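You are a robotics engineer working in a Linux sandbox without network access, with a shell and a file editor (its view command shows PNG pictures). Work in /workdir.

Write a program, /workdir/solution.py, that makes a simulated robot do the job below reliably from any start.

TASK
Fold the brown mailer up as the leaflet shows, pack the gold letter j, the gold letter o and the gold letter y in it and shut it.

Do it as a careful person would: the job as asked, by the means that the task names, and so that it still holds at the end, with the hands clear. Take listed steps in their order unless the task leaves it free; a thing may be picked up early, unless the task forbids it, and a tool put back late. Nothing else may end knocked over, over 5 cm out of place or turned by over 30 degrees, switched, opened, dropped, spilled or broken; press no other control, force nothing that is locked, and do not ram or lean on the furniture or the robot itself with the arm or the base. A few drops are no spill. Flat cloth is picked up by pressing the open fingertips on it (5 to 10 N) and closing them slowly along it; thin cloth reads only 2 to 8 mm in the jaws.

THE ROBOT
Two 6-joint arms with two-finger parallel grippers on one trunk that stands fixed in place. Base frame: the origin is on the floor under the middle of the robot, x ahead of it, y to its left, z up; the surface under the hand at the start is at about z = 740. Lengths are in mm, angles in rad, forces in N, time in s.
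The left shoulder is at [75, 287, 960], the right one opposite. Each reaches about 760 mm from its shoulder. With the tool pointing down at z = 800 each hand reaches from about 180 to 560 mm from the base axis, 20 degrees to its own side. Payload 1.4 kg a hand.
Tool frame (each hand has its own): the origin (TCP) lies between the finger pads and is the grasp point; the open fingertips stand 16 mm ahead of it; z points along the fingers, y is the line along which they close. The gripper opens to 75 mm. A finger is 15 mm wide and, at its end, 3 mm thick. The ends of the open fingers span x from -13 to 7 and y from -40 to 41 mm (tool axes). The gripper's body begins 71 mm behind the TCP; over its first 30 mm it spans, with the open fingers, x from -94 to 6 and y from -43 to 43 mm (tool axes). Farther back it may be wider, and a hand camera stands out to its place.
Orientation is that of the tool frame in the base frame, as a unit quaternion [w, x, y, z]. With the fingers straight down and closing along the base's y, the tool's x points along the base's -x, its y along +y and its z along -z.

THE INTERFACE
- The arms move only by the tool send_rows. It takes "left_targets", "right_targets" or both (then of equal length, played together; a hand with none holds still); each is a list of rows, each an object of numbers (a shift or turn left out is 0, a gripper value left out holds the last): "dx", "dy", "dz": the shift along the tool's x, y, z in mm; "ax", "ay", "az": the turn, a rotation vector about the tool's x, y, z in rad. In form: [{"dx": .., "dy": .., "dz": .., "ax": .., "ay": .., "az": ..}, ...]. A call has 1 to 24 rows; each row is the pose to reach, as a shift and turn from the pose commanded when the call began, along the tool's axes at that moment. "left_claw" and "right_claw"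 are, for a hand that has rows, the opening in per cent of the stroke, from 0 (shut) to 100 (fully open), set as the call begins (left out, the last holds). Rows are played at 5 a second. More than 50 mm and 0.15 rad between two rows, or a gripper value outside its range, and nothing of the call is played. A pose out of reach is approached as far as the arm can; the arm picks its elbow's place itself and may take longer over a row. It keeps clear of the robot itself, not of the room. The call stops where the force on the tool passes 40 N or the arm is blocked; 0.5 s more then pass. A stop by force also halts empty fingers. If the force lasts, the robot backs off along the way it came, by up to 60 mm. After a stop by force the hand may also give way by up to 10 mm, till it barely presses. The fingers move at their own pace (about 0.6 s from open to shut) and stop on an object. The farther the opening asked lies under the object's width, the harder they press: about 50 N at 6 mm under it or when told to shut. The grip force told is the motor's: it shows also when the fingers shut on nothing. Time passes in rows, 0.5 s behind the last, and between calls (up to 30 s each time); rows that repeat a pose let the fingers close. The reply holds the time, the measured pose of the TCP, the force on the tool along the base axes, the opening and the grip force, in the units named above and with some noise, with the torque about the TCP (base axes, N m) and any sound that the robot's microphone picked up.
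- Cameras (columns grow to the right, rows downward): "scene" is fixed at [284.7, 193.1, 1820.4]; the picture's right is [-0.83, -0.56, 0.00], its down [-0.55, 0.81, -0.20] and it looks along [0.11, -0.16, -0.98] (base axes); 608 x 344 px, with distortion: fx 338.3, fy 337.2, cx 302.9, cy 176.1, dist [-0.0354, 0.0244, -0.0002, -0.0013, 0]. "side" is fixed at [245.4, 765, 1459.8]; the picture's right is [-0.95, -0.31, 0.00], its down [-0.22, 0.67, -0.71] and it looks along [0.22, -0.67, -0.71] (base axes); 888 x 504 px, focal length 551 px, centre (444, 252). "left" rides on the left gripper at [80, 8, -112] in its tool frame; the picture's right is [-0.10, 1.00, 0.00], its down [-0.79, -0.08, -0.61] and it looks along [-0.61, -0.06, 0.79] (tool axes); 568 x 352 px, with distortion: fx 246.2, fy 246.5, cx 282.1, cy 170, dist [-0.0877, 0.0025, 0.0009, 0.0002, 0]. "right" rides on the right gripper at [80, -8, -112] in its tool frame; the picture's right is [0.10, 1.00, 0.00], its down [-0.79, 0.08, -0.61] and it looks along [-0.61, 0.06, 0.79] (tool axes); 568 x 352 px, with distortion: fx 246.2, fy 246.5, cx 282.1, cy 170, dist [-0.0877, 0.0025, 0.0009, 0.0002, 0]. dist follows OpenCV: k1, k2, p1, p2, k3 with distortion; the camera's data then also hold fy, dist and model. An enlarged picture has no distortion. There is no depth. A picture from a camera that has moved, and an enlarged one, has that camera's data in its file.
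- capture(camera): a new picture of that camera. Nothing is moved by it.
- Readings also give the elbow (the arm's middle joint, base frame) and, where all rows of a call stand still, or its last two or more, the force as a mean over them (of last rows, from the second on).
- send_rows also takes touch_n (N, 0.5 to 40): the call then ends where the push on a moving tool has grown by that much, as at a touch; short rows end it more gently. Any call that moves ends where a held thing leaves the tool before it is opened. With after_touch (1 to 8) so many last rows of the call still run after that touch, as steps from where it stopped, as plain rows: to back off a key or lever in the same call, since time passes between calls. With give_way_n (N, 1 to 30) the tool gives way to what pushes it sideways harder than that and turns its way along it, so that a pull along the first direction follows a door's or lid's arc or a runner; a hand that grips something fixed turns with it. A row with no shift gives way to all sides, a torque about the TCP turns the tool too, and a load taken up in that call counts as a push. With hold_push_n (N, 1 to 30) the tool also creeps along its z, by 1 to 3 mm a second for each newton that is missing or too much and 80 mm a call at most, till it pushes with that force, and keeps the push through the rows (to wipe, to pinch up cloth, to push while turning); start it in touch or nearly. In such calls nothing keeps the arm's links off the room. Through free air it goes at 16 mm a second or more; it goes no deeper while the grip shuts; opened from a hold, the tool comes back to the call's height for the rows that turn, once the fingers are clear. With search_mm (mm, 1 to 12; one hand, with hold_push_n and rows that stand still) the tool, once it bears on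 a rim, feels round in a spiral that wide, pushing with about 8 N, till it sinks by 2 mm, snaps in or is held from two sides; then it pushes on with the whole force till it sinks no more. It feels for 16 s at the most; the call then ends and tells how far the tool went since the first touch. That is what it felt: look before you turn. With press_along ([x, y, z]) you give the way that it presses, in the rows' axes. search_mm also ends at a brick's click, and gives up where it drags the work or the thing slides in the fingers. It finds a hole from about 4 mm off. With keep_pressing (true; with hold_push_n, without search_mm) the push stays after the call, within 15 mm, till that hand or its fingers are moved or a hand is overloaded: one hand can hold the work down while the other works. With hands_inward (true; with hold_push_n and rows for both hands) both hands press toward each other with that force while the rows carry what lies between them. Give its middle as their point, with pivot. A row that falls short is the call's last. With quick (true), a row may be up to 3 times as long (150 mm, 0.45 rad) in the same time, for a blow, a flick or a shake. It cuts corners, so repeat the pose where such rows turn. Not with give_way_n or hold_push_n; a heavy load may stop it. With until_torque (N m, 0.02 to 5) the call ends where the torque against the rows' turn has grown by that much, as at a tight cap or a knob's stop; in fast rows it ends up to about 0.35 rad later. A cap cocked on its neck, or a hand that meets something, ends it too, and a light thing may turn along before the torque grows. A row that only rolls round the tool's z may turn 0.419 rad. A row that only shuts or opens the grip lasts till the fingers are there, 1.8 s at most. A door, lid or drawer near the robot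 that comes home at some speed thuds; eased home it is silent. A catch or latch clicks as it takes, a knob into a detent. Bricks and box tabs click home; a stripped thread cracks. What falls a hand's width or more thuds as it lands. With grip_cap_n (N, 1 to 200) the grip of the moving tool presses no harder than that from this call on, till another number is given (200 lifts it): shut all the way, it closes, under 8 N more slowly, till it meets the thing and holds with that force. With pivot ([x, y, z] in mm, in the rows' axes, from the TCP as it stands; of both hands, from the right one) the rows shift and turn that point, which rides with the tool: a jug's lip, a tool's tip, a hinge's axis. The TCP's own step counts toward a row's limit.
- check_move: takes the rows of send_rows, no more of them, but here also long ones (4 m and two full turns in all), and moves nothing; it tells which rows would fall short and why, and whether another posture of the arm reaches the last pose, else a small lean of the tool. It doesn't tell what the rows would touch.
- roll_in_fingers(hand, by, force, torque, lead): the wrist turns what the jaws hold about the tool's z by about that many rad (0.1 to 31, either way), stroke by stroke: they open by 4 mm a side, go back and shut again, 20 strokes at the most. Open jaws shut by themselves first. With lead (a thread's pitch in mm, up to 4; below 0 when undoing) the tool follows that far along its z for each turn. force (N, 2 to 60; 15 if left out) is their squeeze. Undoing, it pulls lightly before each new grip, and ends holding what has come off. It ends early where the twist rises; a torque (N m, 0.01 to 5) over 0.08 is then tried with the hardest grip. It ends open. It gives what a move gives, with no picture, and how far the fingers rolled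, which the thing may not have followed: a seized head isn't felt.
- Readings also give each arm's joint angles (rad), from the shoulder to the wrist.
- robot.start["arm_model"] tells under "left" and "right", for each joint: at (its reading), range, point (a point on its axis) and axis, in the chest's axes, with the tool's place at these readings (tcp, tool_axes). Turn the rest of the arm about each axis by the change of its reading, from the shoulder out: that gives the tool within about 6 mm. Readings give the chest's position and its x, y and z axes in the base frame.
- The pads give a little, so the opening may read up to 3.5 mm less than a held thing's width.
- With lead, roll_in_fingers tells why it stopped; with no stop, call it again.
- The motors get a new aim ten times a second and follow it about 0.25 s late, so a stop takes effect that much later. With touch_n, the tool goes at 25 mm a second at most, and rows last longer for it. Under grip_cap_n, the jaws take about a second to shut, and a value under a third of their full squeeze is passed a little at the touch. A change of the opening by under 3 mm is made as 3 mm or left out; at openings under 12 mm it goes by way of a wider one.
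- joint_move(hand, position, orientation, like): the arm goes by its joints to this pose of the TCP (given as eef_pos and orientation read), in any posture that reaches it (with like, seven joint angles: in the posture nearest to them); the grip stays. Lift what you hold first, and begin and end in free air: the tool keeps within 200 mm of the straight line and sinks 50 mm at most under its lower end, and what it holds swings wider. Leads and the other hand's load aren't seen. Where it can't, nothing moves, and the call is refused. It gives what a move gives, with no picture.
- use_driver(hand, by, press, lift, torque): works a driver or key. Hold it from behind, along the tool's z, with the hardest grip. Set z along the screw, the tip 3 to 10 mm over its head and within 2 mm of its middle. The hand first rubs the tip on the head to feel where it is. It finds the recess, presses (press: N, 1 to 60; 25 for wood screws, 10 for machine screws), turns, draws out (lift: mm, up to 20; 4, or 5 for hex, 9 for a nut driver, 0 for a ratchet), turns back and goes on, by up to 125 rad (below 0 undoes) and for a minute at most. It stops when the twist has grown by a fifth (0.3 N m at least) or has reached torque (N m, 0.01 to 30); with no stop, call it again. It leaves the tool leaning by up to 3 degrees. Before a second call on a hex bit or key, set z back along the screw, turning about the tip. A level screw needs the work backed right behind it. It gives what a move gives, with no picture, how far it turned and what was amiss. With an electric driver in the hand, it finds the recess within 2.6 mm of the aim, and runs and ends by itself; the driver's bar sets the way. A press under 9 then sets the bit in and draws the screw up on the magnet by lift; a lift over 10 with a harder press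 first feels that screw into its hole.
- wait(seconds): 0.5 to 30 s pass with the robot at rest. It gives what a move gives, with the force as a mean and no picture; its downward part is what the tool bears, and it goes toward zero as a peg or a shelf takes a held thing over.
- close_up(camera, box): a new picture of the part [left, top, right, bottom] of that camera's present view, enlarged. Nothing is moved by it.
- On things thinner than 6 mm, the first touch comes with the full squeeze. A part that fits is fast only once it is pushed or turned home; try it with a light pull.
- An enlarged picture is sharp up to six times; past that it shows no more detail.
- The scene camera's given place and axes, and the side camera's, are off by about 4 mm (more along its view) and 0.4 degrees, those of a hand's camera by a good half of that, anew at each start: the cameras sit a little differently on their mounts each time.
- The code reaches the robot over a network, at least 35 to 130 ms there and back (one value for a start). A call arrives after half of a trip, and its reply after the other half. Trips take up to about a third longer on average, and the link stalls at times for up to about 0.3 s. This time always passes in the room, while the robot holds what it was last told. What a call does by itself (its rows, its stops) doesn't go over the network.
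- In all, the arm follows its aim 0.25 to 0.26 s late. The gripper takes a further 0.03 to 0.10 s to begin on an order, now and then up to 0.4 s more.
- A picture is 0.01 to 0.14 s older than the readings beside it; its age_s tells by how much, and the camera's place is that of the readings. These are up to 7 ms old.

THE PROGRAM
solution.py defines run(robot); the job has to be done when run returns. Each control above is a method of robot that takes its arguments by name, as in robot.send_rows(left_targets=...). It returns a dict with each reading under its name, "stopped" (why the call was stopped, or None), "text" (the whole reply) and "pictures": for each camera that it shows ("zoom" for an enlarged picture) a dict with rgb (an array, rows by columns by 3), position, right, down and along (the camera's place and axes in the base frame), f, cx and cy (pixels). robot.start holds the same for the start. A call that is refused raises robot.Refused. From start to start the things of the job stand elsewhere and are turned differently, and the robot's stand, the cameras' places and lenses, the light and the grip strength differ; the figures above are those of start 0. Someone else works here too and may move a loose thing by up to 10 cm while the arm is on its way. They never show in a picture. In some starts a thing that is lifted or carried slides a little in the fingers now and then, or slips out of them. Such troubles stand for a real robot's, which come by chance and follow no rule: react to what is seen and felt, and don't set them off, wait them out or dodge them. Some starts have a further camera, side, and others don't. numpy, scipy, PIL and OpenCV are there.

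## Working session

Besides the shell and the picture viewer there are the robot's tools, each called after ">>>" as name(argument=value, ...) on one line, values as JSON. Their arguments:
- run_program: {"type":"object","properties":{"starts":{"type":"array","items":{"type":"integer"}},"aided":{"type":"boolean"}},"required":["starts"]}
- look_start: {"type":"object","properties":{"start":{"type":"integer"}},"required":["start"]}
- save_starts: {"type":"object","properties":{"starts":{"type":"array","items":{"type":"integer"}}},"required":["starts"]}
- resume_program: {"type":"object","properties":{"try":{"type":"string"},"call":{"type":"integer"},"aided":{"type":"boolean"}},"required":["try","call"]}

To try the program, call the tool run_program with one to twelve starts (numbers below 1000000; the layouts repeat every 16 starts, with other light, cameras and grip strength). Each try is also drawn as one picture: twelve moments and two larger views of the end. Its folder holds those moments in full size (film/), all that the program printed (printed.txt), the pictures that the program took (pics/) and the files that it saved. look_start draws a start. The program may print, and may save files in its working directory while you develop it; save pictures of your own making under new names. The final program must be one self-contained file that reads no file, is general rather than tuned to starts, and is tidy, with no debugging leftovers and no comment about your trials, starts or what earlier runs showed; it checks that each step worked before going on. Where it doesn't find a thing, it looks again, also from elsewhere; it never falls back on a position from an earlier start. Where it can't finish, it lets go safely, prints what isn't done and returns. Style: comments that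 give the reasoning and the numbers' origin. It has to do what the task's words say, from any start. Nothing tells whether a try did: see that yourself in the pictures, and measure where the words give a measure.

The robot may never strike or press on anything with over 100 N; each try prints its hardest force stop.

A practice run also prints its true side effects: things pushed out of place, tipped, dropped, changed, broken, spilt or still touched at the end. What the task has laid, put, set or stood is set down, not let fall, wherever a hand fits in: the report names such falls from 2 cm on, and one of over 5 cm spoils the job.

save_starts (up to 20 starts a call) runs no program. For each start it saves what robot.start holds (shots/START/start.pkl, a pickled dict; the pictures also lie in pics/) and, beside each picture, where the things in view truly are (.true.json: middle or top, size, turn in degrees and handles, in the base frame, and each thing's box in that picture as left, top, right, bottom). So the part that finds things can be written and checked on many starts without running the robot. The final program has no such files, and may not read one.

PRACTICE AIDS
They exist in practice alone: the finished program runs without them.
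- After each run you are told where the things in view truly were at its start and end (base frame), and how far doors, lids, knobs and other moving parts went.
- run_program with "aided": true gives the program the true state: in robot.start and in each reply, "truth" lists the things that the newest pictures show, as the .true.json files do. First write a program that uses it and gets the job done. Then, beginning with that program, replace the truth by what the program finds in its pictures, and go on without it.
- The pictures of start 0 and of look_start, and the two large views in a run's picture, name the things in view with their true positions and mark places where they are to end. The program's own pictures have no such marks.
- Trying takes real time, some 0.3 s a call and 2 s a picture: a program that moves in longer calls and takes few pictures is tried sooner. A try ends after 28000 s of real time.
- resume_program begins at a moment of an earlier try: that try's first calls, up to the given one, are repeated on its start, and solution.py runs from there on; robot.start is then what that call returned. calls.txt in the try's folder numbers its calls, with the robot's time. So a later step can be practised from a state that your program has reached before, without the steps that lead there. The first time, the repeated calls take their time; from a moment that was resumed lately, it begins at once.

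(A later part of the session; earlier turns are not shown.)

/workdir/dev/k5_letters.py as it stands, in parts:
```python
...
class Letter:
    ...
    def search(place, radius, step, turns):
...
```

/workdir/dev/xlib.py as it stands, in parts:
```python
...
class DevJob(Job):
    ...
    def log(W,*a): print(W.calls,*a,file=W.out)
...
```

```bash
cd /workdir; cat > dev/t11.py <<'EOF'
import re,sys,glob
for f in sorted(glob.glob('/workdir/runs/%s_start*/log.txt'%sys.argv[1])):
    L=open(f).read().split('\n'); print(f.split('/')[-2])
    for i,l in enumerate(L):
        if ' raised ' in l:
            m=re.search(r'raised l \[(.*?)\] F \[(.*?)\] w (\S+) (\w+)=(\S+)',l); t=L[i-1].split('tips')[-1] if 'tips' in L[i-1] else ''
            if not m: print('  ?',l[:100]); continue
            ok=float(m[5])>30
            if not ok or len(sys.argv)>2: print('  ',l.split()[0],m[4],'OK ' if ok else 'BAD',t,'->',m[1].split()[2],'w',m[3])
EOF
python3 dev/t11.py 057 all | awk '/start/{print; next} {print}' | grep -v "^$" | head -150 | cut -c1-90 | grep -A100 -E "146|149" | head -75
```

```text
057_start146
   65 Lbe BAD  -2.2/1.0 w61 F1 -4.4/-2.2 w61 F19 -3.7/-2.2 w44 F18 -> 0. w 0.0
   75 Lbe BAD  -2.6/0.7 w61 F3 -4.8/-2.5 w61 F20 -4.4/-2.2 w48 F19 -> 0. w 0.0
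   85 Lbe BAD  -2.7/2.4 w61 F5 -4.9/-2.0 w60 F21 -4.5/-2.6 w36 F20 -> 0. w 0.0
   110 Lbe OK   -2.1/0.6 w61 F2 -4.4/-2.3 w61 F19 -4.4/-2.4 w52 F19 -> 20. w 52.1
   140 Li OK   -2.1/0.8 w75 F1 -4.0/-1.7 w75 F15 -4.0/-1.8 w68 F15 -> 24. w 67.6
   152 Ri OK   1.5/-0.9 w74 F1 -2.2/-4.2 w74 F16 -2.4/-4.3 w65 F17 -> 26. w 64.6
   163 Rbe OK   1.8/-1.0 w62 F2 -2.6/-4.7 w62 F17 -2.8/-4.9 w48 F18 -> 22. w 48.3
   174 Rfe OK   2.6/-0.3 w61 F1 -0.6/-3.0 w61 F17 -0.5/-2.7 w50 F17 -> 21. w 49.8
   186 Lfe OK   -0.7/2.5 w62 F2 -2.5/0.1 w62 F17 -2.5/-0.2 w53 F17 -> 20. w 52.8
057_start147
   65 Lbe OK   -1.4/1.4 w61 F4 -3.8/-1.8 w61 F17 -4.0/-1.8 w53 F15 -> 21. w 51.5
   95 Li OK   -1.6/1.2 w75 F2 -3.3/-1.2 w75 F16 -3.6/-1.2 w64 F15 -> 27. w 64.0
   107 Ri OK   2.4/0.3 w75 F1 -0.8/-2.8 w75 F16 -0.9/-2.8 w61 F16 -> 28. w 61.2
   118 Rbe OK   2.0/-0.6 w61 F2 -1.8/-3.8 w61 F17 -1.8/-3.7 w48 F18 -> 21. w 48.0
   129 Rfe OK   3.5/0.7 w61 F2 1.1/-1.4 w61 F15 0.9/-1.4 w48 F16 -> 23. w 48.0
   140 Lfe OK   0.1/3.2 w61 F1 -1.3/1.1 w61 F16 -1.4/0.9 w50 F16 -> 23. w 49.5
057_start149
   65 Lbe BAD  -1.5/2.1 w61 F1 -2.4/-0.1 w61 F18 -2.5/-0.1 w59 F18 -> 9. w 17.3
   75 Lbe BAD  -1.4/2.9 w62 F4 -2.4/0.1 w62 F18 -2.5/-0.1 w53 F19 -> 2. w 0.0
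   85 Lbe BAD  -1.4/3.8 w61 F4 -2.6/0.1 w60 F19 -2.6/-0.2 w42 F19 -> 3. w 0.0
   110 Lbe BAD  -1.1/1.9 w61 F1 -2.3/-0.0 w61 F19 -2.4/-0.1 w59 F19 -> 2. w 0.0
   120 Lbe BAD  -1.3/2.5 w62 F3 -2.5/-0.2 w62 F19 -2.5/-0.2 w59 F20 -> 8. w 17.6
   130 Lbe BAD  -1.4/4.0 w61 F5 -2.6/0.2 w60 F20 -2.4/-0.1 w41 F21 -> 4. w 4.3
   155 Lbe BAD  -1.4/1.7 w61 F0 -2.4/-0.3 w61 F18 -2.5/-0.2 w59 F19 -> 8. w 17.3
   165 Lbe BAD  -1.5/2.4 w61 F4 -2.5/-0.2 w61 F18 -2.6/-0.2 w59 F19 -> 7. w 13.0
   175 Lbe BAD  -1.3/4.0 w61 F4 -2.7/0.1 w60 F19 -2.6/-0.2 w45 F19 -> 2. w 0.0
   200 Lbe OK   -1.3/1.9 w61 F1 -2.5/-0.1 w61 F18 -2.2/0.2 w55 F19 -> 22. w 52.6
   230 Li OK   -0.9/2.0 w75 F3 -1.2/1.1 w75 F18 -1.5/0.7 w66 F17 -> 29. w 65.2
   242 Ri OK   2.3/0.1 w75 F2 0.4/-1.9 w75 F16 0.6/-1.6 w64 F17 -> 30. w 63.7
   253 Rbe OK   2.0/-0.8 w62 F2 -0.3/-2.5 w62 F15 -0.2/-2.3 w49 F17 -> 25. w 48.2
   264 Rfe OK   3.9/1.3 w61 F2 2.6/0.5 w61 F16 2.5/0.4 w48 F17 -> 25. w 47.9
   276 Lfe OK   -1.0/2.2 w61 F2 -0.9/1.6 w61 F18 -0.7/1.6 w50 F18 -> 23. w 49.7
057_start151
   65 Lbe BAD  0.0/2.7 w61 F4 -1.3/0.6 w61 F18 -1.6/0.5 w56 F18 -> 8. w 13.8
   75 Lbe BAD  -0.2/3.5 w61 F4 -1.6/0.8 w61 F18 -1.6/0.6 w58 F19 -> 9. w 17.2
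   85 Lbe BAD  0.1/5.0 w61 F6 -1.7/1.0 w61 F19 -1.4/0.8 w45 F19 -> 3. w 0.0
   110 Lbe OK   0.5/2.9 w61 F4 -0.9/0.5 w61 F17 -1.3/0.5 w45 F18 -> 26. w 45.1
   142 Li OK   -1.1/4.7 w75 F19 -6.0/-3.0 w74 F32 -5.7/-2.8 w73 F32 -> 29. w 71.7
   154 Ri BAD  3.2/6.1 w75 F3 0.7/2.1 w75 F15 0.7/0.6 w59 F16 -> 12. w 21.2
   165 Ri BAD  3.0/4.6 w74 F3 0.5/0.5 w75 F16 0.6/-0.6 w56 F17 -> 4. w 0.0
   177 Ri BAD  3.0/2.8 w74 F3 0.1/-1.3 w75 F17 0.7/-1.0 w58 F18 -> 12. w 23.3
   194 Ri BAD  3.1/5.9 w74 F4 0.6/2.2 w74 F16 0.9/1.2 w52 F17 -> 9. w 12.6
   206 Ri BAD  3.0/4.5 w74 F4 0.6/0.4 w75 F17 0.6/-0.3 w52 F17 -> 11. w 16.8
   218 Ri BAD  3.0/2.9 w75 F2 0.6/-1.2 w75 F16 0.5/-1.3 w56 F16 -> 10. w 18.9
   243 Ri BAD  3.2/6.6 w75 F4 0.7/2.2 w75 F17 0.9/0.8 w59 F16 -> 11. w 18.5
   254 Ri BAD  2.9/4.3 w75 F5 0.5/0.6 w75 F17 0.6/-0.2 w52 F18 -> 4. w 0.0
   266 Ri BAD  3.0/3.3 w75 F4 0.6/-0.7 w75 F17 0.4/-1.2 w55 F17 -> 11. w 17.9
   283 Ri BAD  2.9/5.7 w75 F3 0.8/1.9 w75 F16 0.7/0.8 w55 F16 -> 10. w 17.9
   294 Ri OK   2.9/4.4 w75 F3 0.4/0.3 w75 F16 0.9/-0.6 w58 F16 -> 31. w 58.1
   305 Rbe BAD  3.3/4.6 w61 F4 0.2/0.8 w61 F19 0.3/-0.5 w42 F19 -> 2. w 0.0
   315 Rbe BAD  3.1/2.6 w61 F4 -0.1/-1.0 w61 F17 0.2/-1.7 w44 F19 -> 3. w 0.0
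   325 Rbe BAD  3.0/1.1 w61 F3 0.5/-1.6 w61 F18 0.2/-1.8 w47 F19 -> 7. w 10.0
057_start152
   65 Lbe OK   -0.6/2.0 w61 F1 -7.2/-5.1 w61 F18 -6.9/-4.8 w52 F17 -> 17. w 51.7
   95 Li OK   -0.2/2.3 w75 F2 -4.3/-2.3 w75 F18 -4.2/-2.3 w65 F18 -> 24. w 65.2
   106 Ri OK   2.7/0.6 w75 F3 -2.2/-4.2 w75 F18 -2.3/-4.1 w63 F17 -> 24. w 63.2
   117 Rbe OK   2.3/-0.6 w61 F2 -4.5/-6.5 w61 F21 -4.6/-6.5 w48 F17 -> 18. w 47.5
   128 Rfe OK   4.2/1.0 w62 F3 0.3/-2.3 w62 F17 0.3/-2.2 w50 F17 -> 21. w 46.4
   139 Lfe OK   0.6/3.7 w61 F3 -2.6/0.1 w61 F18 -2.2/-0.0 w49 F17 -> 21. w 49.1
057_start153
   65 Lbe OK   -0.8/2.6 w61 F2 -2.4/0.0 w61 F18 -2.4/-0.3 w53 F18 -> 22. w 52.8
   95 Li OK   -0.8/2.0 w75 F3 -1.7/0.5 w75 F18 -1.6/0.4 w66 F18 -> 28. w 66.5
   108 Ri OK   1.9/-0.4 w75 F1 -0.8/-3.1 w75 F18 -0.8/-2.8 w64 F17 -> 28. w 63.8
   119 Rbe BAD  2.0/-0.8 w62 F2 -1.4/-3.5 w62 F18 -1.3/-3.5 w47 F18 -> 7. w 12.2
   130 Rbe BAD  2.2/-1.1 w62 F2 -1.0/-3.3 w62 F17 -1.1/-3.2 w45 F17 -> 5. w 7.2
   140 Rbe BAD  3.8/-1.5 w61 F4 -0.2/-3.4 w61 F17 -1.1/-3.3 w44 F18 -> 4. w 3.0
   156 Rbe OK   1.8/-1.0 w62 F1 -1.3/-3.6 w62 F18 -1.1/-3.3 w50 F17 -> 26. w 42.9
   167 Rfe OK   3.9/1.2 w61 F1 1.5/-0.5 w61 F18 1.8/-0.2 w50 F17 -> 24. w 49.4
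   179 Lfe OK   0.8/3.8 w61 F4 -0.1/2.1 w61 F19 0.3/2.4 w50 F18 -> 25. w 46.0
057_start155
   66 Lbe OK   0.0/2.5 w61 F7 -1.6/0.1 w61 F23 -1.9/0.4 w48 F19 -> 24. w 47.8
   96 Li BAD  -0.3/2.4 w75 F2 -2.0/-0.0 w75 F20 -2.0/0.2 w67 F18 -> 11. w 26.6
   108 Li BAD  -0.9/2.2 w75 F4 -2.0/0.5 w75 F18 -2.3/0.0 w69 F19 -> 10. w 24.7
   120 Li BAD  -1.2/2.3 w75 F6 -2.5/0.2 w75 F20 -2.4/0.2 w72 F19 -> 9. w 19.4
```

```bash
cd /workdir; sed -n '/def straddle/,/def fold_ear/p' dev/old/056/k8_fold.py; python3 dev/t11.py 056 | cut -c1-80;  python3 dev/t11.py 055 | cut -c1-80; python3 dev/t11.py 057 all | sed -n '/155/,$p' | cut -c1-90
```

```text
    def straddle(self, name):
        """Lift a panel that lies flat: one fingertip stands on the card at the crease, the other takes the
        panel's end, and the hand turns about the crease."""
        arm, side = self.left, name[1]
        u, length, turn = {"back ear": (90, EAR_END - EAR_V, 52), "front ear": (-82, EAR_END - EAR_V, 52),
                           "inner": (-20 if side == 1 else 0, SIDE_END - INNER_V, 48)}[name[0]]
        crease = abs(PANELS[name][1][1])
        opening = min(length + 4, 75)
        foot = np.array([u, side * (crease + length - opening), CARD])

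        def plan(lean, deeper=0.0):
            axes = attitude(0, lean, -side * np.degrees((CARD + deeper) / opening))
            tool = tip_at([u, side * (crease + length), -deeper], axes, x=6 * np.sign(lean), y=side * opening / 2)
            near = [shifted(tool, [0, side * out, z]) for out, z in ((12, 70), (12, 8), (12, -1), (-3, -1))]
            return near + [self.bearing(arm, crease_turn(name, a) @ tool, 20, foot) for a in np.linspace(0, turn, 6)]

        lean = self.choose(arm, (15, 22, 30, 38, 8, 0, -8), plan)
        for deeper in (0.5, 2, 3.5):      # a fingertip that stands too high rides over the card's end
            path = plan(lean, deeper)
            self.approach(arm, path[0], jaws=opening)
            self.reach(arm, path[1:4])
            self.go(arm, path[4], 40)
            self.go(arm, path[4], jaws=0, grip_cap_n=7.5, rest=1)
            self.note("grip")  # DEV
            self.go(arm, path[5:], 70)
            self.note("raised", name)  # DEV
            lifted = arm.width > length / 2
            self.go(arm, path[-1] if lifted else up(self.where(arm), 10), jaws=75, grip_cap_n=200, rest=1)
            self.go(arm, [up(self.where(arm), 8), up(self.where(arm), 30)])
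            if lifted:
                self.travel(arm, up(path[0], 15))
                self.angles[name] = 20
                return
        raise Setback("a panel's end slips from the finger")

    def fold_ear(self, arm, name):
056_start129
056_start130
056_start132
056_start133
056_start134
   120 Rbe BAD  -> 4. w 0.9
   154 Lfe BAD  -> 8. w 14.2
056_start135
   65 Lbe BAD  -> 4. w 4.0
   75 Lbe BAD  -> 9. w 17.6
   85 Lbe BAD  -> 5. w 4.2
056_start136
   109 Ri BAD  -> 0. w 0.0
056_start137
056_start138
   129 Rfe BAD  -> 3. w 0.0
   140 Rfe BAD  -> 5. w 3.1
056_start140
056_start142
056_start143
   119 Rbe BAD  -> 3. w 0.0
   130 Rbe BAD  -> 9. w 14.6
055_start108
055_start109
   119 Rbe BAD  -> 2. w 0.0
055_start110
055_start111
055_start112
   107 Ri BAD  -> 3. w 0.0
055_start113
055_start114
   115 Lbe BAD  -> 1. w 0.0
   125 Lbe BAD  -> 1. w 0.0
   135 Lbe BAD  -> 6. w 13.3
   211 Rbe BAD  -> 2. w 0.0
   232 Rfe BAD  -> 4. w 2.1
055_start115
055_start118
055_start121
055_start122
055_start123
   155 Lbe BAD  -1.4/1.7 w61 F0 -2.4/-0.3 w61 F18 -2.5/-0.2 w59 F19 -> 8. w 17.3
   165 Lbe BAD  -1.5/2.4 w61 F4 -2.5/-0.2 w61 F18 -2.6/-0.2 w59 F19 -> 7. w 13.0
   175 Lbe BAD  -1.3/4.0 w61 F4 -2.7/0.1 w60 F19 -2.6/-0.2 w45 F19 -> 2. w 0.0
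   200 Lbe OK   -1.3/1.9 w61 F1 -2.5/-0.1 w61 F18 -2.2/0.2 w55 F19 -> 22. w 52.6
   230 Li OK   -0.9/2.0 w75 F3 -1.2/1.1 w75 F18 -1.5/0.7 w66 F17 -> 29. w 65.2
   242 Ri OK   2.3/0.1 w75 F2 0.4/-1.9 w75 F16 0.6/-1.6 w64 F17 -> 30. w 63.7
   253 Rbe OK   2.0/-0.8 w62 F2 -0.3/-2.5 w62 F15 -0.2/-2.3 w49 F17 -> 25. w 48.2
   264 Rfe OK   3.9/1.3 w61 F2 2.6/0.5 w61 F16 2.5/0.4 w48 F17 -> 25. w 47.9
   276 Lfe OK   -1.0/2.2 w61 F2 -0.9/1.6 w61 F18 -0.7/1.6 w50 F18 -> 23. w 49.7
057_start151
   65 Lbe BAD  0.0/2.7 w61 F4 -1.3/0.6 w61 F18 -1.6/0.5 w56 F18 -> 8. w 13.8
   75 Lbe BAD  -0.2/3.5 w61 F4 -1.6/0.8 w61 F18 -1.6/0.6 w58 F19 -> 9. w 17.2
   85 Lbe BAD  0.1/5.0 w61 F6 -1.7/1.0 w61 F19 -1.4/0.8 w45 F19 -> 3. w 0.0
   110 Lbe OK   0.5/2.9 w61 F4 -0.9/0.5 w61 F17 -1.3/0.5 w45 F18 -> 26. w 45.1
   142 Li OK   -1.1/4.7 w75 F19 -6.0/-3.0 w74 F32 -5.7/-2.8 w73 F32 -> 29. w 71.7
   154 Ri BAD  3.2/6.1 w75 F3 0.7/2.1 w75 F15 0.7/0.6 w59 F16 -> 12. w 21.2
   165 Ri BAD  3.0/4.6 w74 F3 0.5/0.5 w75 F16 0.6/-0.6 w56 F17 -> 4. w 0.0
   177 Ri BAD  3.0/2.8 w74 F3 0.1/-1.3 w75 F17 0.7/-1.0 w58 F18 -> 12. w 23.3
   194 Ri BAD  3.1/5.9 w74 F4 0.6/2.2 w74 F16 0.9/1.2 w52 F17 -> 9. w 12.6
   206 Ri BAD  3.0/4.5 w74 F4 0.6/0.4 w75 F17 0.6/-0.3 w52 F17 -> 11. w 16.8
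   218 Ri BAD  3.0/2.9 w75 F2 0.6/-1.2 w75 F16 0.5/-1.3 w56 F16 -> 10. w 18.9
   243 Ri BAD  3.2/6.6 w75 F4 0.7/2.2 w75 F17 0.9/0.8 w59 F16 -> 11. w 18.5
   254 Ri BAD  2.9/4.3 w75 F5 0.5/0.6 w75 F17 0.6/-0.2 w52 F18 -> 4. w 0.0
   266 Ri BAD  3.0/3.3 w75 F4 0.6/-0.7 w75 F17 0.4/-1.2 w55 F17 -> 11. w 17.9
   283 Ri BAD  2.9/5.7 w75 F3 0.8/1.9 w75 F16 0.7/0.8 w55 F16 -> 10. w 17.9
   294 Ri OK   2.9/4.4 w75 F3 0.4/0.3 w75 F16 0.9/-0.6 w58 F16 -> 31. w 58.1
   305 Rbe BAD  3.3/4.6 w61 F4 0.2/0.8 w61 F19 0.3/-0.5 w42 F19 -> 2. w 0.0
   315 Rbe BAD  3.1/2.6 w61 F4 -0.1/-1.0 w61 F17 0.2/-1.7 w44 F19 -> 3. w 0.0
   325 Rbe BAD  3.0/1.1 w61 F3 0.5/-1.6 w61 F18 0.2/-1.8 w47 F19 -> 7. w 10.0
057_start152
   65 Lbe OK   -0.6/2.0 w61 F1 -7.2/-5.1 w61 F18 -6.9/-4.8 w52 F17 -> 17. w 51.7
   95 Li OK   -0.2/2.3 w75 F2 -4.3/-2.3 w75 F18 -4.2/-2.3 w65 F18 -> 24. w 65.2
   106 Ri OK   2.7/0.6 w75 F3 -2.2/-4.2 w75 F18 -2.3/-4.1 w63 F17 -> 24. w 63.2
   117 Rbe OK   2.3/-0.6 w61 F2 -4.5/-6.5 w61 F21 -4.6/-6.5 w48 F17 -> 18. w 47.5
   128 Rfe OK   4.2/1.0 w62 F3 0.3/-2.3 w62 F17 0.3/-2.2 w50 F17 -> 21. w 46.4
   139 Lfe OK   0.6/3.7 w61 F3 -2.6/0.1 w61 F18 -2.2/-0.0 w49 F17 -> 21. w 49.1
057_start153
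   65 Lbe OK   -0.8/2.6 w61 F2 -2.4/0.0 w61 F18 -2.4/-0.3 w53 F18 -> 22. w 52.8
   95 Li OK   -0.8/2.0 w75 F3 -1.7/0.5 w75 F18 -1.6/0.4 w66 F18 -> 28. w 66.5
   108 Ri OK   1.9/-0.4 w75 F1 -0.8/-3.1 w75 F18 -0.8/-2.8 w64 F17 -> 28. w 63.8
   119 Rbe BAD  2.0/-0.8 w62 F2 -1.4/-3.5 w62 F18 -1.3/-3.5 w47 F18 -> 7. w 12.2
   130 Rbe BAD  2.2/-1.1 w62 F2 -1.0/-3.3 w62 F17 -1.1/-3.2 w45 F17 -> 5. w 7.2
   140 Rbe BAD  3.8/-1.5 w61 F4 -0.2/-3.4 w61 F17 -1.1/-3.3 w44 F18 -> 4. w 3.0
   156 Rbe OK   1.8/-1.0 w62 F1 -1.3/-3.6 w62 F18 -1.1/-3.3 w50 F17 -> 26. w 42.9
   167 Rfe OK   3.9/1.2 w61 F1 1.5/-0.5 w61 F18 1.8/-0.2 w50 F17 -> 24. w 49.4
   179 Lfe OK   0.8/3.8 w61 F4 -0.1/2.1 w61 F19 0.3/2.4 w50 F18 -> 25. w 46.0
057_start155
   66 Lbe OK   0.0/2.5 w61 F7 -1.6/0.1 w61 F23 -1.9/0.4 w48 F19 -> 24. w 47.8
   96 Li BAD  -0.3/2.4 w75 F2 -2.0/-0.0 w75 F20 -2.0/0.2 w67 F18 -> 11. w 26.6
   108 Li BAD  -0.9/2.2 w75 F4 -2.0/0.5 w75 F18 -2.3/0.0 w69 F19 -> 10. w 24.7
   120 Li BAD  -1.2/2.3 w75 F6 -2.5/0.2 w75 F20 -2.4/0.2 w72 F19 -> 9. w 19.4
   145 Li BAD  0.0/2.6 w75 F2 -2.0/0.3 w75 F19 -1.9/0.3 w70 F19 -> 16. w 41.3
   157 Ri OK   3.7/2.3 w75 F4 0.8/-0.7 w75 F19 0.9/-1.1 w65 F19 -> 29. w 64.6
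   168 Rbe BAD  3.4/1.0 w61 F4 -0.3/-2.3 w61 F18 -0.2/-2.1 w56 F19 -> 9. w 16.1
   178 Rbe BAD  4.2/1.0 w61 F4 -0.2/-2.4 w61 F20 -0.2/-2.2 w52 F20 -> 7. w 11.5
   188 Rbe BAD  5.5/0.8 w61 F6 0.5/-2.3 w61 F20 -0.2/-2.3 w51 F20 -> 3. w 0.0
   204 Rbe BAD  3.6/1.2 w62 F1 -0.1/-1.8 w62 F18 -0.3/-2.1 w60 F19 -> 7. w 9.6
   215 Rbe BAD  4.4/1.0 w61 F4 -0.0/-2.0 w61 F18 -0.1/-2.0 w59 F20 -> 2. w 0.0
   225 Rbe OK   6.0/0.6 w62 F6 0.4/-2.3 w61 F21 -0.4/-2.5 w48 F19 -> 24. w 47.5
   237 Rfe OK   4.8/2.3 w62 F4 2.5/0.4 w61 F20 2.6/0.4 w51 F18 -> 24. w 50.9
   269 Rbe BAD  3.8/1.1 w61 F2 0.0/-1.9 w61 F19 -0.2/-2.0 w55 F19 -> 8. w 14.6
   280 Rbe BAD  4.2/0.9 w61 F4 0.0/-2.1 w61 F19 -0.0/-1.9 w54 F19 -> 3. w 0.0
   290 Rbe OK   5.4/0.5 w61 F5 0.8/-2.1 w61 F20 -0.1/-2.3 w47 F20 -> 24. w 45.8
   302 Rfe OK   5.1/2.4 w61 F3 2.8/0.6 w61 F17 2.8/0.8 w48 F17 -> 25. w 48.5
057_start156
   65 Lbe BAD  0.4/3.7 w61 F2 -1.2/1.0 w61 F20 -1.3/0.9 w56 F20 -> 6. w 7.6
   75 Lbe BAD  0.2/4.0 w61 F6 -1.7/0.6 w61 F19 -1.6/0.7 w58 F22 -> 9. w 16.2
   85 Lbe BAD  -0.1/5.4 w61 F8 -1.7/1.0 w61 F21 -1.7/0.6 w39 F21 -> 3. w 0.0
   110 Lbe BAD  0.4/3.7 w61 F4 -1.6/0.4 w61 F20 -1.6/0.6 w55 F18 -> 3. w 0.0
   120 Lbe BAD  0.2/4.2 w61 F7 -1.7/0.6 w61 F20 -1.8/0.5 w59 F20 -> 7. w 11.2
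   130 Lbe BAD  0.3/6.0 w62 F7 -1.6/1.1 w62 F20 -1.5/0.6 w38 F21 -> 3. w 0.0
   155 Lbe OK   0.3/3.8 w62 F3 -1.6/0.7 w62 F19 -1.4/0.7 w52 F19 -> 23. w 49.7
   185 Li OK   0.7/3.2 w74 F2 -0.8/1.0 w74 F17 -0.8/1.2 w61 F17 -> 31. w 61.2
   198 Ri BAD  -> 24. w 58.7
   210 Rbe BAD  5.8/1.6 w61 F4 0.4/-2.1 w61 F20 0.6/-1.8 w53 F18 -> 8. w 11.9
   221 Rbe OK   6.9/1.6 w61 F5 0.7/-2.1 w61 F21 0.4/-1.9 w49 F21 -> 26. w 44.6
   233 Rfe BAD  5.5/1.2 w61 F7 2.0/-0.4 w61 F21 1.9/-0.4 w55 F22 -> 8. w 13.0
   244 Rfe OK   6.3/1.2 w61 F6 2.7/-0.4 w61 F21 2.0/-0.4 w52 F20 -> 24. w 51.1
   255 Lfe BAD  1.7/3.3 w61 F4 0.3/2.2 w61 F16 -0.4/2.1 w46 F15 -> 7. w 11.2
   266 Lfe BAD  0.1/3.0 w62 F6 -0.6/2.1 w62 F16 -0.4/2.1 w45 F16 -> 7. w 10.1
   276 Lfe BAD  0.1/3.2 w61 F8 -0.3/2.3 w61 F18 -0.3/2.2 w43 F16 -> 6. w 6.8
   292 Rbe BAD  5.9/1.5 w61 F5 0.6/-1.7 w60 F19 0.5/-1.7 w58 F21 -> 10. w 17.3
   303 Rbe BAD  7.3/1.5 w61 F6 1.0/-2.0 w61 F21 0.4/-1.8 w51 F20 -> 8. w 10.8
   314 Rbe OK   8.6/1.4 w61 F6 1.5/-2.2 w61 F20 0.5/-1.9 w48 F20 -> 26. w 43.2
   326 Rfe OK   6.3/1.4 w61 F5 2.5/-0.2 w60 F19 2.2/-0.3 w54 F18 -> 23. w 52.9
   337 Lfe OK   1.4/3.5 w61 F3 -0.2/2.2 w61 F15 -0.2/2.3 w46 F13 -> 25. w 46.4
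   410 Ri OK   6.0/1.8 w75 F5 1.0/-1.0 w75 F20 1.0/-1.0 w70 F20 -> 30. w 62.6
057_start157
   66 Lbe BAD  -1.2/1.7 w61 F1 -4.5/-2.3 w61 F19 -4.4/-2.1 w59 F19 -> 5. w 12.5
   76 Lbe BAD  -1.1/2.6 w61 F2 -4.4/-1.9 w61 F20 -4.4/-2.2 w43 F19 -> 1. w 0.0
   86 Lbe BAD  -1.4/4.1 w61 F4 -4.6/-1.9 w61 F21 -4.4/-2.2 w43 F20 -> 1. w 0.0
   111 Lbe BAD  -0.9/1.9 w61 F1 -4.2/-1.9 w61 F18 -4.2/-2.0 w56 F20 -> 5. w 10.9
   121 Lbe BAD  -1.3/3.0 w61 F4 -4.6/-2.1 w61 F20 -4.4/-2.1 w52 F20 -> 5. w 10.9
   131 Lbe BAD  -1.3/4.0 w61 F5 -4.9/-2.0 w61 F19 -4.5/-2.5 w37 F20 -> 1. w 0.0
   156 Lbe OK   -0.8/2.0 w62 F1 -4.5/-2.0 w62 F18 -4.4/-2.1 w57 F20 -> 20. w 53.4
   186 Li OK   -0.1/2.4 w75 F1 -1.9/0.0 w75 F19 -1.4/0.3 w60 F18 -> 30. w 60.1
   199 Ri OK   2.0/-0.4 w75 F0 -1.6/-3.5 w75 F18 -1.4/-3.4 w64 F18 -> 29. w 64.0
   210 Rbe BAD  1.6/-1.3 w61 F1 -2.7/-4.8 w61 F18 -2.3/-4.3 w46 F18 -> 5. w 6.6
   220 Rbe BAD  2.1/-1.4 w61 F2 -2.3/-4.6 w60 F20 -2.5/-4.5 w42 F18 -> 2. w 0.0
   230 Rbe BAD  3.8/-1.4 w62 F3 -1.6/-4.7 w61 F18 -2.5/-4.6 w36 F19 -> 3. w 0.8
   246 Rbe BAD  1.8/-1.1 w61 F2 -2.3/-4.5 w61 F19 -2.4/-4.3 w48 F19 -> 7. w 12.9
   256 Rbe BAD  2.3/-1.3 w61 F3 -2.2/-4.5 w61 F19 -2.4/-4.5 w45 F19 -> 4. w 4.7
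   266 Rbe BAD  3.8/-1.4 w61 F3 -1.8/-4.7 w60 F18 -2.5/-4.7 w41 F18 -> 2. w 0.0
   282 Rbe BAD  1.7/-1.1 w62 F3 -1.9/-4.2 w62 F18 -2.2/-4.3 w48 F18 -> 7. w 13.3
   292 Rbe BAD  1.8/-1.2 w61 F2 -2.1/-4.4 w61 F19 -2.5/-4.5 w43 F18 -> 3. w 1.6
   302 Rbe BAD  3.7/-1.5 w62 F2 -1.6/-4.7 w61 F20 -2.3/-4.2 w37 F19 -> 2. w 0.0
   318 Rbe OK   1.7/-1.2 w62 F1 -2.3/-4.5 w62 F18 -2.3/-4.3 w47 F18 -> 24. w 47.2
   329 Rfe OK   3.9/1.2 w61 F4 1.5/-0.8 w61 F17 1.8/-0.4 w49 F17 -> 24. w 48.8
   341 Lfe OK   1.5/4.4 w61 F5 0.4/2.5 w61 F18 0.5/2.5 w50 F19 -> 23. w 49.9
057_start159
   65 Lbe OK   0.2/3.8 w61 F1 -0.6/1.7 w61 F18 -0.6/1.7 w56 F18 -> 23. w 53.0
   95 Li OK   0.7/2.9 w74 F7 0.4/2.0 w75 F16 -0.3/2.0 w64 F18 -> 31. w 63.4
   107 Ri BAD  3.2/1.3 w75 F3 1.4/-0.3 w75 F16 1.5/-0.7 w63 F18 -> 14. w 27.8
   119 Ri OK   3.2/0.6 w75 F3 1.8/-0.6 w75 F18 1.5/-0.6 w61 F18 -> 31. w 61.2
   130 Rbe OK   3.2/0.5 w61 F2 1.4/-0.8 w61 F17 1.5/-0.7 w49 F16 -> 25. w 49.2
   141 Rfe OK   4.6/1.8 w61 F3 3.5/1.2 w61 F17 3.3/1.1 w49 F18 -> 25. w 48.8
   154 Lfe OK   -0.0/3.0 w60 F7 0.3/2.4 w61 F20 0.1/2.5 w49 F18 -> 24. w 49.2
```

```bash
cd /workdir/dev; cat k4_arm.py
```

```text
from k3_vision import *  # DEV

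# --------------------------------------------------------------------------
# Where a hand truly is.  The motors' readings are off by an offset in each
# joint, a shift and tilt of the arm's root and some sag under the hand's
# weight; the camera also sits a little off on its mount.
# --------------------------------------------------------------------------

#                      joint offsets (rad)                    root (mm, rad)       sag (rad / N m)
ERROR_MEAN = np.r_[0, 0, 0, 0, 0, 0, 0, 0, 0, 0, -0.015, 0.006, 0.011, 0.010, np.zeros(6)]
ERROR_SPREAD = np.r_[0.012, 0.012, 0.03, 0.06, 0.03, 0.04, 15, 5, 4, 0.008, 0.008, 0.005, 0.005, 0.005,
                     2.5, 2.5, 2.5, 0.004, 0.004, 0.004]


def sag_torques(side, q):
    """Gravity's torque (N m) on elbow, wrist pitch and wrist yaw, from rough link masses."""
    points, tool = arm_points(side, q)
    pitch_axis = rz(q[0])[:, 1]
    yaw_axis = rz(q[0]) @ ry(q[1] + q[2] + q[3])[:, 0]
    masses = [((points[1] + points[2]) / 2, 0.85), ((points[2] + points[3]) / 2, 0.46),
              (apply(tool, [-44, 0, -131]), 0.35), (apply(tool, [-40, 0, -95]), 0.55)]
    return np.array([sum(-9.81e-3 * kg * (axis[0] * (at - joint)[1] - axis[1] * (at - joint)[0])
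                         for at, kg in masses[k:])
                     for k, (axis, joint) in enumerate(zip((pitch_axis, pitch_axis, yaw_axis), points[1:]))])


def true_tool(side, errors, read):
    q = inverse(side, read)[0]
    bent = q + errors[:6]
    bent[2:5] += errors[11:14] * sag_torques(side, q)
    root = pose(arm_root(side))
    return root @ twist(np.r_[errors[6:11], 0]) @ inv(root) @ forward(side, bent) @ inv(forward(side, q)) @ read


STIFFNESS = np.array([85.0, 85.0, 80.0, 12.0, 12.0, 11.0])      # N m / rad, from give against felt force


def pressed(side, tool, force, point):
    """The pose to command so that the soft arm, held at tool, pushes with force (N) at point."""
    q = inverse(side, tool)[0]
    here = forward(side, q)
    local = apply(inv(here), point)
    torques = np.array([(apply(forward(side, q + 1e-5 * step), local) - point) @ force / 1e-2 for step in np.eye(6)])
    give = torques / STIFFNESS
    lead = untwist(inv(here) @ forward(side, q + give))
    # An arm that is about 100 mm or 0.3 rad short of its command counts as blocked: at long reach press less.
    give /= max(1, np.linalg.norm(lead[:3]) / 88, np.linalg.norm(lead[3:]) / 0.26)
    return forward(side, q + give) @ inv(here) @ tool


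class Arm:
    def __init__(self, hand, start):
        self.hand, self.side = hand, 1 if hand == "left" else -1
        self.errors = ERROR_MEAN.copy()
        self.sightings = []
        self.adrift = True                 # whether the commanded pose is known only roughly
        self.take(start)
        self.command = self.read.copy()
        self.mount = inv(self.read) @ camera_pose(start["pictures"][hand])

    def take(self, reply):
        self.read = pose(reply[self.hand + "_eef_pos"], from_quaternion(reply[self.hand + "_orientation"]))
        self.force = np.array(reply[self.hand + "_wrist_force"], float)
        self.width = reply[self.hand + "_width"]

    @property
    def tool(self):
        return true_tool(self.side, self.errors, self.read)

    @property
    def aim(self):
        return true_tool(self.side, self.errors, self.command)

    def reading_for(self, tool):
        read = tool
        for _ in range(4):
            read = twist(untwist(tool @ inv(true_tool(self.side, self.errors, read)) @ read))
        return read

    def margin(self, tool):
        """Room to the nearest limit: of a joint in rad, or of the beam in units of 150 mm."""
        read = self.reading_for(tool)
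        return min(inverse(self.side, read)[1], beam_clearance(self.side, read) / 150)

    def swing_path(self, here, there):
        """Poses after here up to there, evenly spaced in the joints, so that none is out of range."""
        start, end = (inverse(self.side, self.reading_for(tool))[0] for tool in (here, there))
        shares = np.linspace(0, 1, int(np.abs(end - start).max() / 0.25) + 2)[1:-1]
        return [true_tool(self.side, self.errors, forward(self.side, start + k * (end - start))) for k in shares] + [there]

    def camera(self, picture, errors=None):
        """True pose of the hand's camera when it took the picture."""
        errors = self.errors if errors is None else errors
        return true_tool(self.side, errors, camera_pose(picture) @ inv(self.mount)) @ self.mount @ twist(errors[14:])

    def add_sighting(self, photo, box, fit):
        """Refit the errors to all views of the mailer so far.  It lies at box; the photo shows it as in fit."""
        scatter = np.diag([0.55, 0.55, 0.45, 0.0015, 0.0015, 0.0015]) ** 2      # play in the joints
        weight = np.linalg.cholesky(np.linalg.inv(np.linalg.inv(fit.information) + scatter)).T
        self.sightings.append((photo.picture, box, inv(fit.box) @ photo.camera, weight))

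        def misfit(x):
            errors = ERROR_MEAN + x * ERROR_SPREAD
            return np.concatenate([x] + [weight @ untwist(seen @ inv(self.camera(picture, errors)) @ box)
                                         for picture, box, seen, weight in self.sightings])

        found = least_squares(misfit, (self.errors - ERROR_MEAN) / ERROR_SPREAD, loss="soft_l1", f_scale=2.5,
                              max_nfev=6)
        self.errors = ERROR_MEAN + found.x * ERROR_SPREAD


FINGERTIP = 16.0                       # ahead of the TCP
DOWN = np.diag([-1.0, 1.0, -1.0])      # fingers down, closing along y, camera toward the robot


def attitude(heading, lean=0.0, bank=0.0):
    """Tool axes from degrees: the heading of the fingers' slanted edge, the fingertips' lean
    toward that heading, and their lean to the left of it."""
    return rz(heading * DEG) @ rx(bank * DEG) @ ry(-lean * DEG) @ DOWN


def tip_at(point, axes, x=0.0, y=0.0):
    """The tool's pose that puts the fingertips' point (x, y in tool axes) at a place."""
    return pose(np.asarray(point, float) - axes @ [x, y, FINGERTIP], axes)


def hand_points(opening):
    """Points on the hand's edges (tool axes): fingers, slide, motor, and the camera on its stick."""
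    points = []
    for z in np.arange(FINGERTIP, -69, -8.4):
        thick = max(3 + 0.152 * (FINGERTIP - z), 6.5 - 0.44 * (z + 7))
        slanted = max(-6 - 1.24 * (FINGERTIP - z), -94)
        points += [[x, s * (opening / 2 + y), z] for x in (slanted, slanted / 2, 7) for y in (0, thick) for s in (1, -1)]
    points += [[x, y, -76] for x in (-94, -44, 6) for y in (-45, 0, 45)]
    points += [[-44 + 32 * np.cos(a), 32 * np.sin(a), z] for a in np.arange(8) * np.pi / 4 for z in (-110, -160, -210)]
    points += [[x, y, z] for x in (20, 36, 53, 70, 86, 102) for y in (-20, 20) for z in (-105, -135)]
    return np.array(points)


def finger_parts(tool, opening):
    """Sets of points whose hulls cover the slide and each finger."""
    hand = hand_points(opening)
    _, y, z = hand.T
    return [apply(tool, np.r_[hand[part] + [0, 2, 2], hand[part] + [0, -2, 2]])
            for part in ((z < -55) & (z > -80), (y > 0) & (z > -70), (y < 0) & (z > -70))]


def arm_parts(side, read, tool, opening):
    """Sets of points whose hulls cover the links, the fingers with their slide, the motor, and the camera."""
    ball = np.array([unit(v) for v in itertools.product((-1, 0, 1), repeat=3) if any(v)])
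    joints = arm_points(side, inverse(side, read)[0])[0]
    hand = hand_points(opening)
    groups = (hand[:, 2] > -80, (hand[:, 2] < -70) & (hand[:, 0] < 10), hand[:, 0] > 10)
    return ([np.r_[a + 58 * ball, b + 58 * ball] for a, b in zip(joints, joints[1:] + [apply(tool, [-44, 0, -215])])]
            + [(apply(tool, hand[group])[:, None] + 10 * ball).reshape(-1, 3) for group in groups])


def beam_clearance(side, tool):
    """Distance that the robot's own check leaves between the hand and the beam that carries the arms."""
    balls = np.array([[85, 18 * side, -150, 53], [-6, -45, -49, 57], [-6, 45, -49, 57], [-55, 13 * side, -59, 113]])
    at = apply(tool, balls[:, :3])
    return (np.hypot(np.maximum(at[:, 0] - 140, 0), np.maximum(np.abs(at[:, 2] - 825) - 25, 0)) - balls[:, 3]).min()


def wrist_clearance(one, other):
    """Distance to spare before the robot's own check stops the two wrists, 135 mm apart."""
    axis = [[-46, 0, z] for z in (-160, -178, -195)]
    return np.linalg.norm(apply(one, axis)[:, None] - apply(other, axis), axis=2).min() - 135


class Unfinished(Exception):
    """A step did not work and cannot be made good."""


class Setback(Exception):
    """A step went wrong, but may be tried again."""


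def expect(condition, trouble):
    if not condition:
        raise Setback(trouble)


def spaced(poses, speed):
    """Rows after the first pose, five a second, at speed (mm/s; 1 rad counts as 160 mm) and within a row's limits."""
    rows = []
    for last, goal in zip(poses, poses[1:]):
        step = untwist(inv(last) @ goal)
        count = int(np.ceil(max(1, np.linalg.norm(step[:3]) / min(speed / 5, 47),
                                np.linalg.norm(step[3:]) / min(speed / 800, 0.14))))
        rows += [between(last, goal, (k + 1) / count) for k in range(count)]
    return rows


class Hands:
    """Moves both arms through true poses; keeps the commanded poses that rows count from."""

    def __init__(self, robot):
        self.robot = robot
        self.left, self.right = Arm("left", robot.start), Arm("right", robot.start)
        self.clicks = self.stops = 0

    def other(self, arm):
        return self.right if arm is self.left else self.left

    def take(self, reply):
        self.left.take(reply)
        self.right.take(reply)
        self.reply = reply  # DEV
        self.clicks += str(reply.get("heard", "")).count("click")
        if reply["stopped"]:
            self.left.command, self.right.command = self.left.read, self.right.read
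        return reply

    def jump(self, arm, tool):
        """By the joints.  Afterwards the commanded pose is known exactly, whatever it was before."""
        read = arm.reading_for(tool)
        try:
            reply = self.robot.joint_move(hand=arm.hand, position=read[:3, 3].tolist(),
                                          orientation=to_quaternion(read[:3, :3]))
        except self.robot.Refused as refusal:
            raise Setback(f"the {arm.hand} arm cannot get there: {refusal}") from refusal
        arm.command, arm.adrift = read, False
        self.take(reply)

    def play(self, arm, rows, **options):
        """One call.  Gives the number of rows that are done with."""
        steps = [untwist(inv(arm.command) @ row).tolist() for row in rows]
        options[arm.hand + "_targets"] = [dict(zip(("dx", "dy", "dz", "ax", "ay", "az"), step)) for step in steps]
        poses, arm.command = [arm.command] + rows, rows[-1]
        reply = self.take(self.robot.send_rows(**options))
        if reply["stopped"]:
            # Card often slips from fingers that only guide it; a grip that matters is checked by its width.
            if "left the tool" not in reply["stopped"]:
                self.stops += 1
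            return int(re.search(r"stopped in row (\d+)", reply["text"]).group(1)) - 1
        short = re.search(r"row (\d+): [^;]*; short by ([\d.]+) mm and ([\d.]+) rad", reply["text"])
        if not short:
            return len(rows)
        # A row that falls short ends the call, somewhere on the way to that row.
        row, missing = int(short[1]), float(short[2]) + 100 * float(short[3])
        arm.command = between(poses[row], poses[row - 1], min(missing / (gap(poses[row], poses[row - 1]) + 1e-6), 1))
        arm.adrift = True
        if missing > 22:
            raise Setback(f"a pose was out of the {arm.hand} arm's reach")
        return row

    def move(self, arm, tools, speed, jaws=None, rest=0, **options):
        """Through true poses at speed (mm/s), with the jaws' opening in mm and so many still rows at the end."""
        rows = [arm.reading_for(tool) for tool in spaced([arm.aim] + tools + tools[-1:] * rest, speed)]
        if jaws is not None:
            options[arm.hand + "_claw"] = float(np.clip(jaws / 0.75, 0, 100))
        other, stops = self.other(arm), self.stops
        while rows:
            push = other.command
            rows[:1] = spaced([arm.command, rows[0]], np.inf if self.stops == stops else 40)
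            rows = rows[self.play(arm, rows[:24], **options):]
            # A stop slackens both arms: the other one takes up its push again.
            if other.command is not push and gap(push, other.read, 0) > 10:
                self.play(other, spaced([other.command, push], 150))
            # One stop may be the jolt of a first touch, and the move goes on slowly.  A second one is an obstacle.
            expect(self.stops < stops + 2, f"the {arm.hand} hand is blocked")
```

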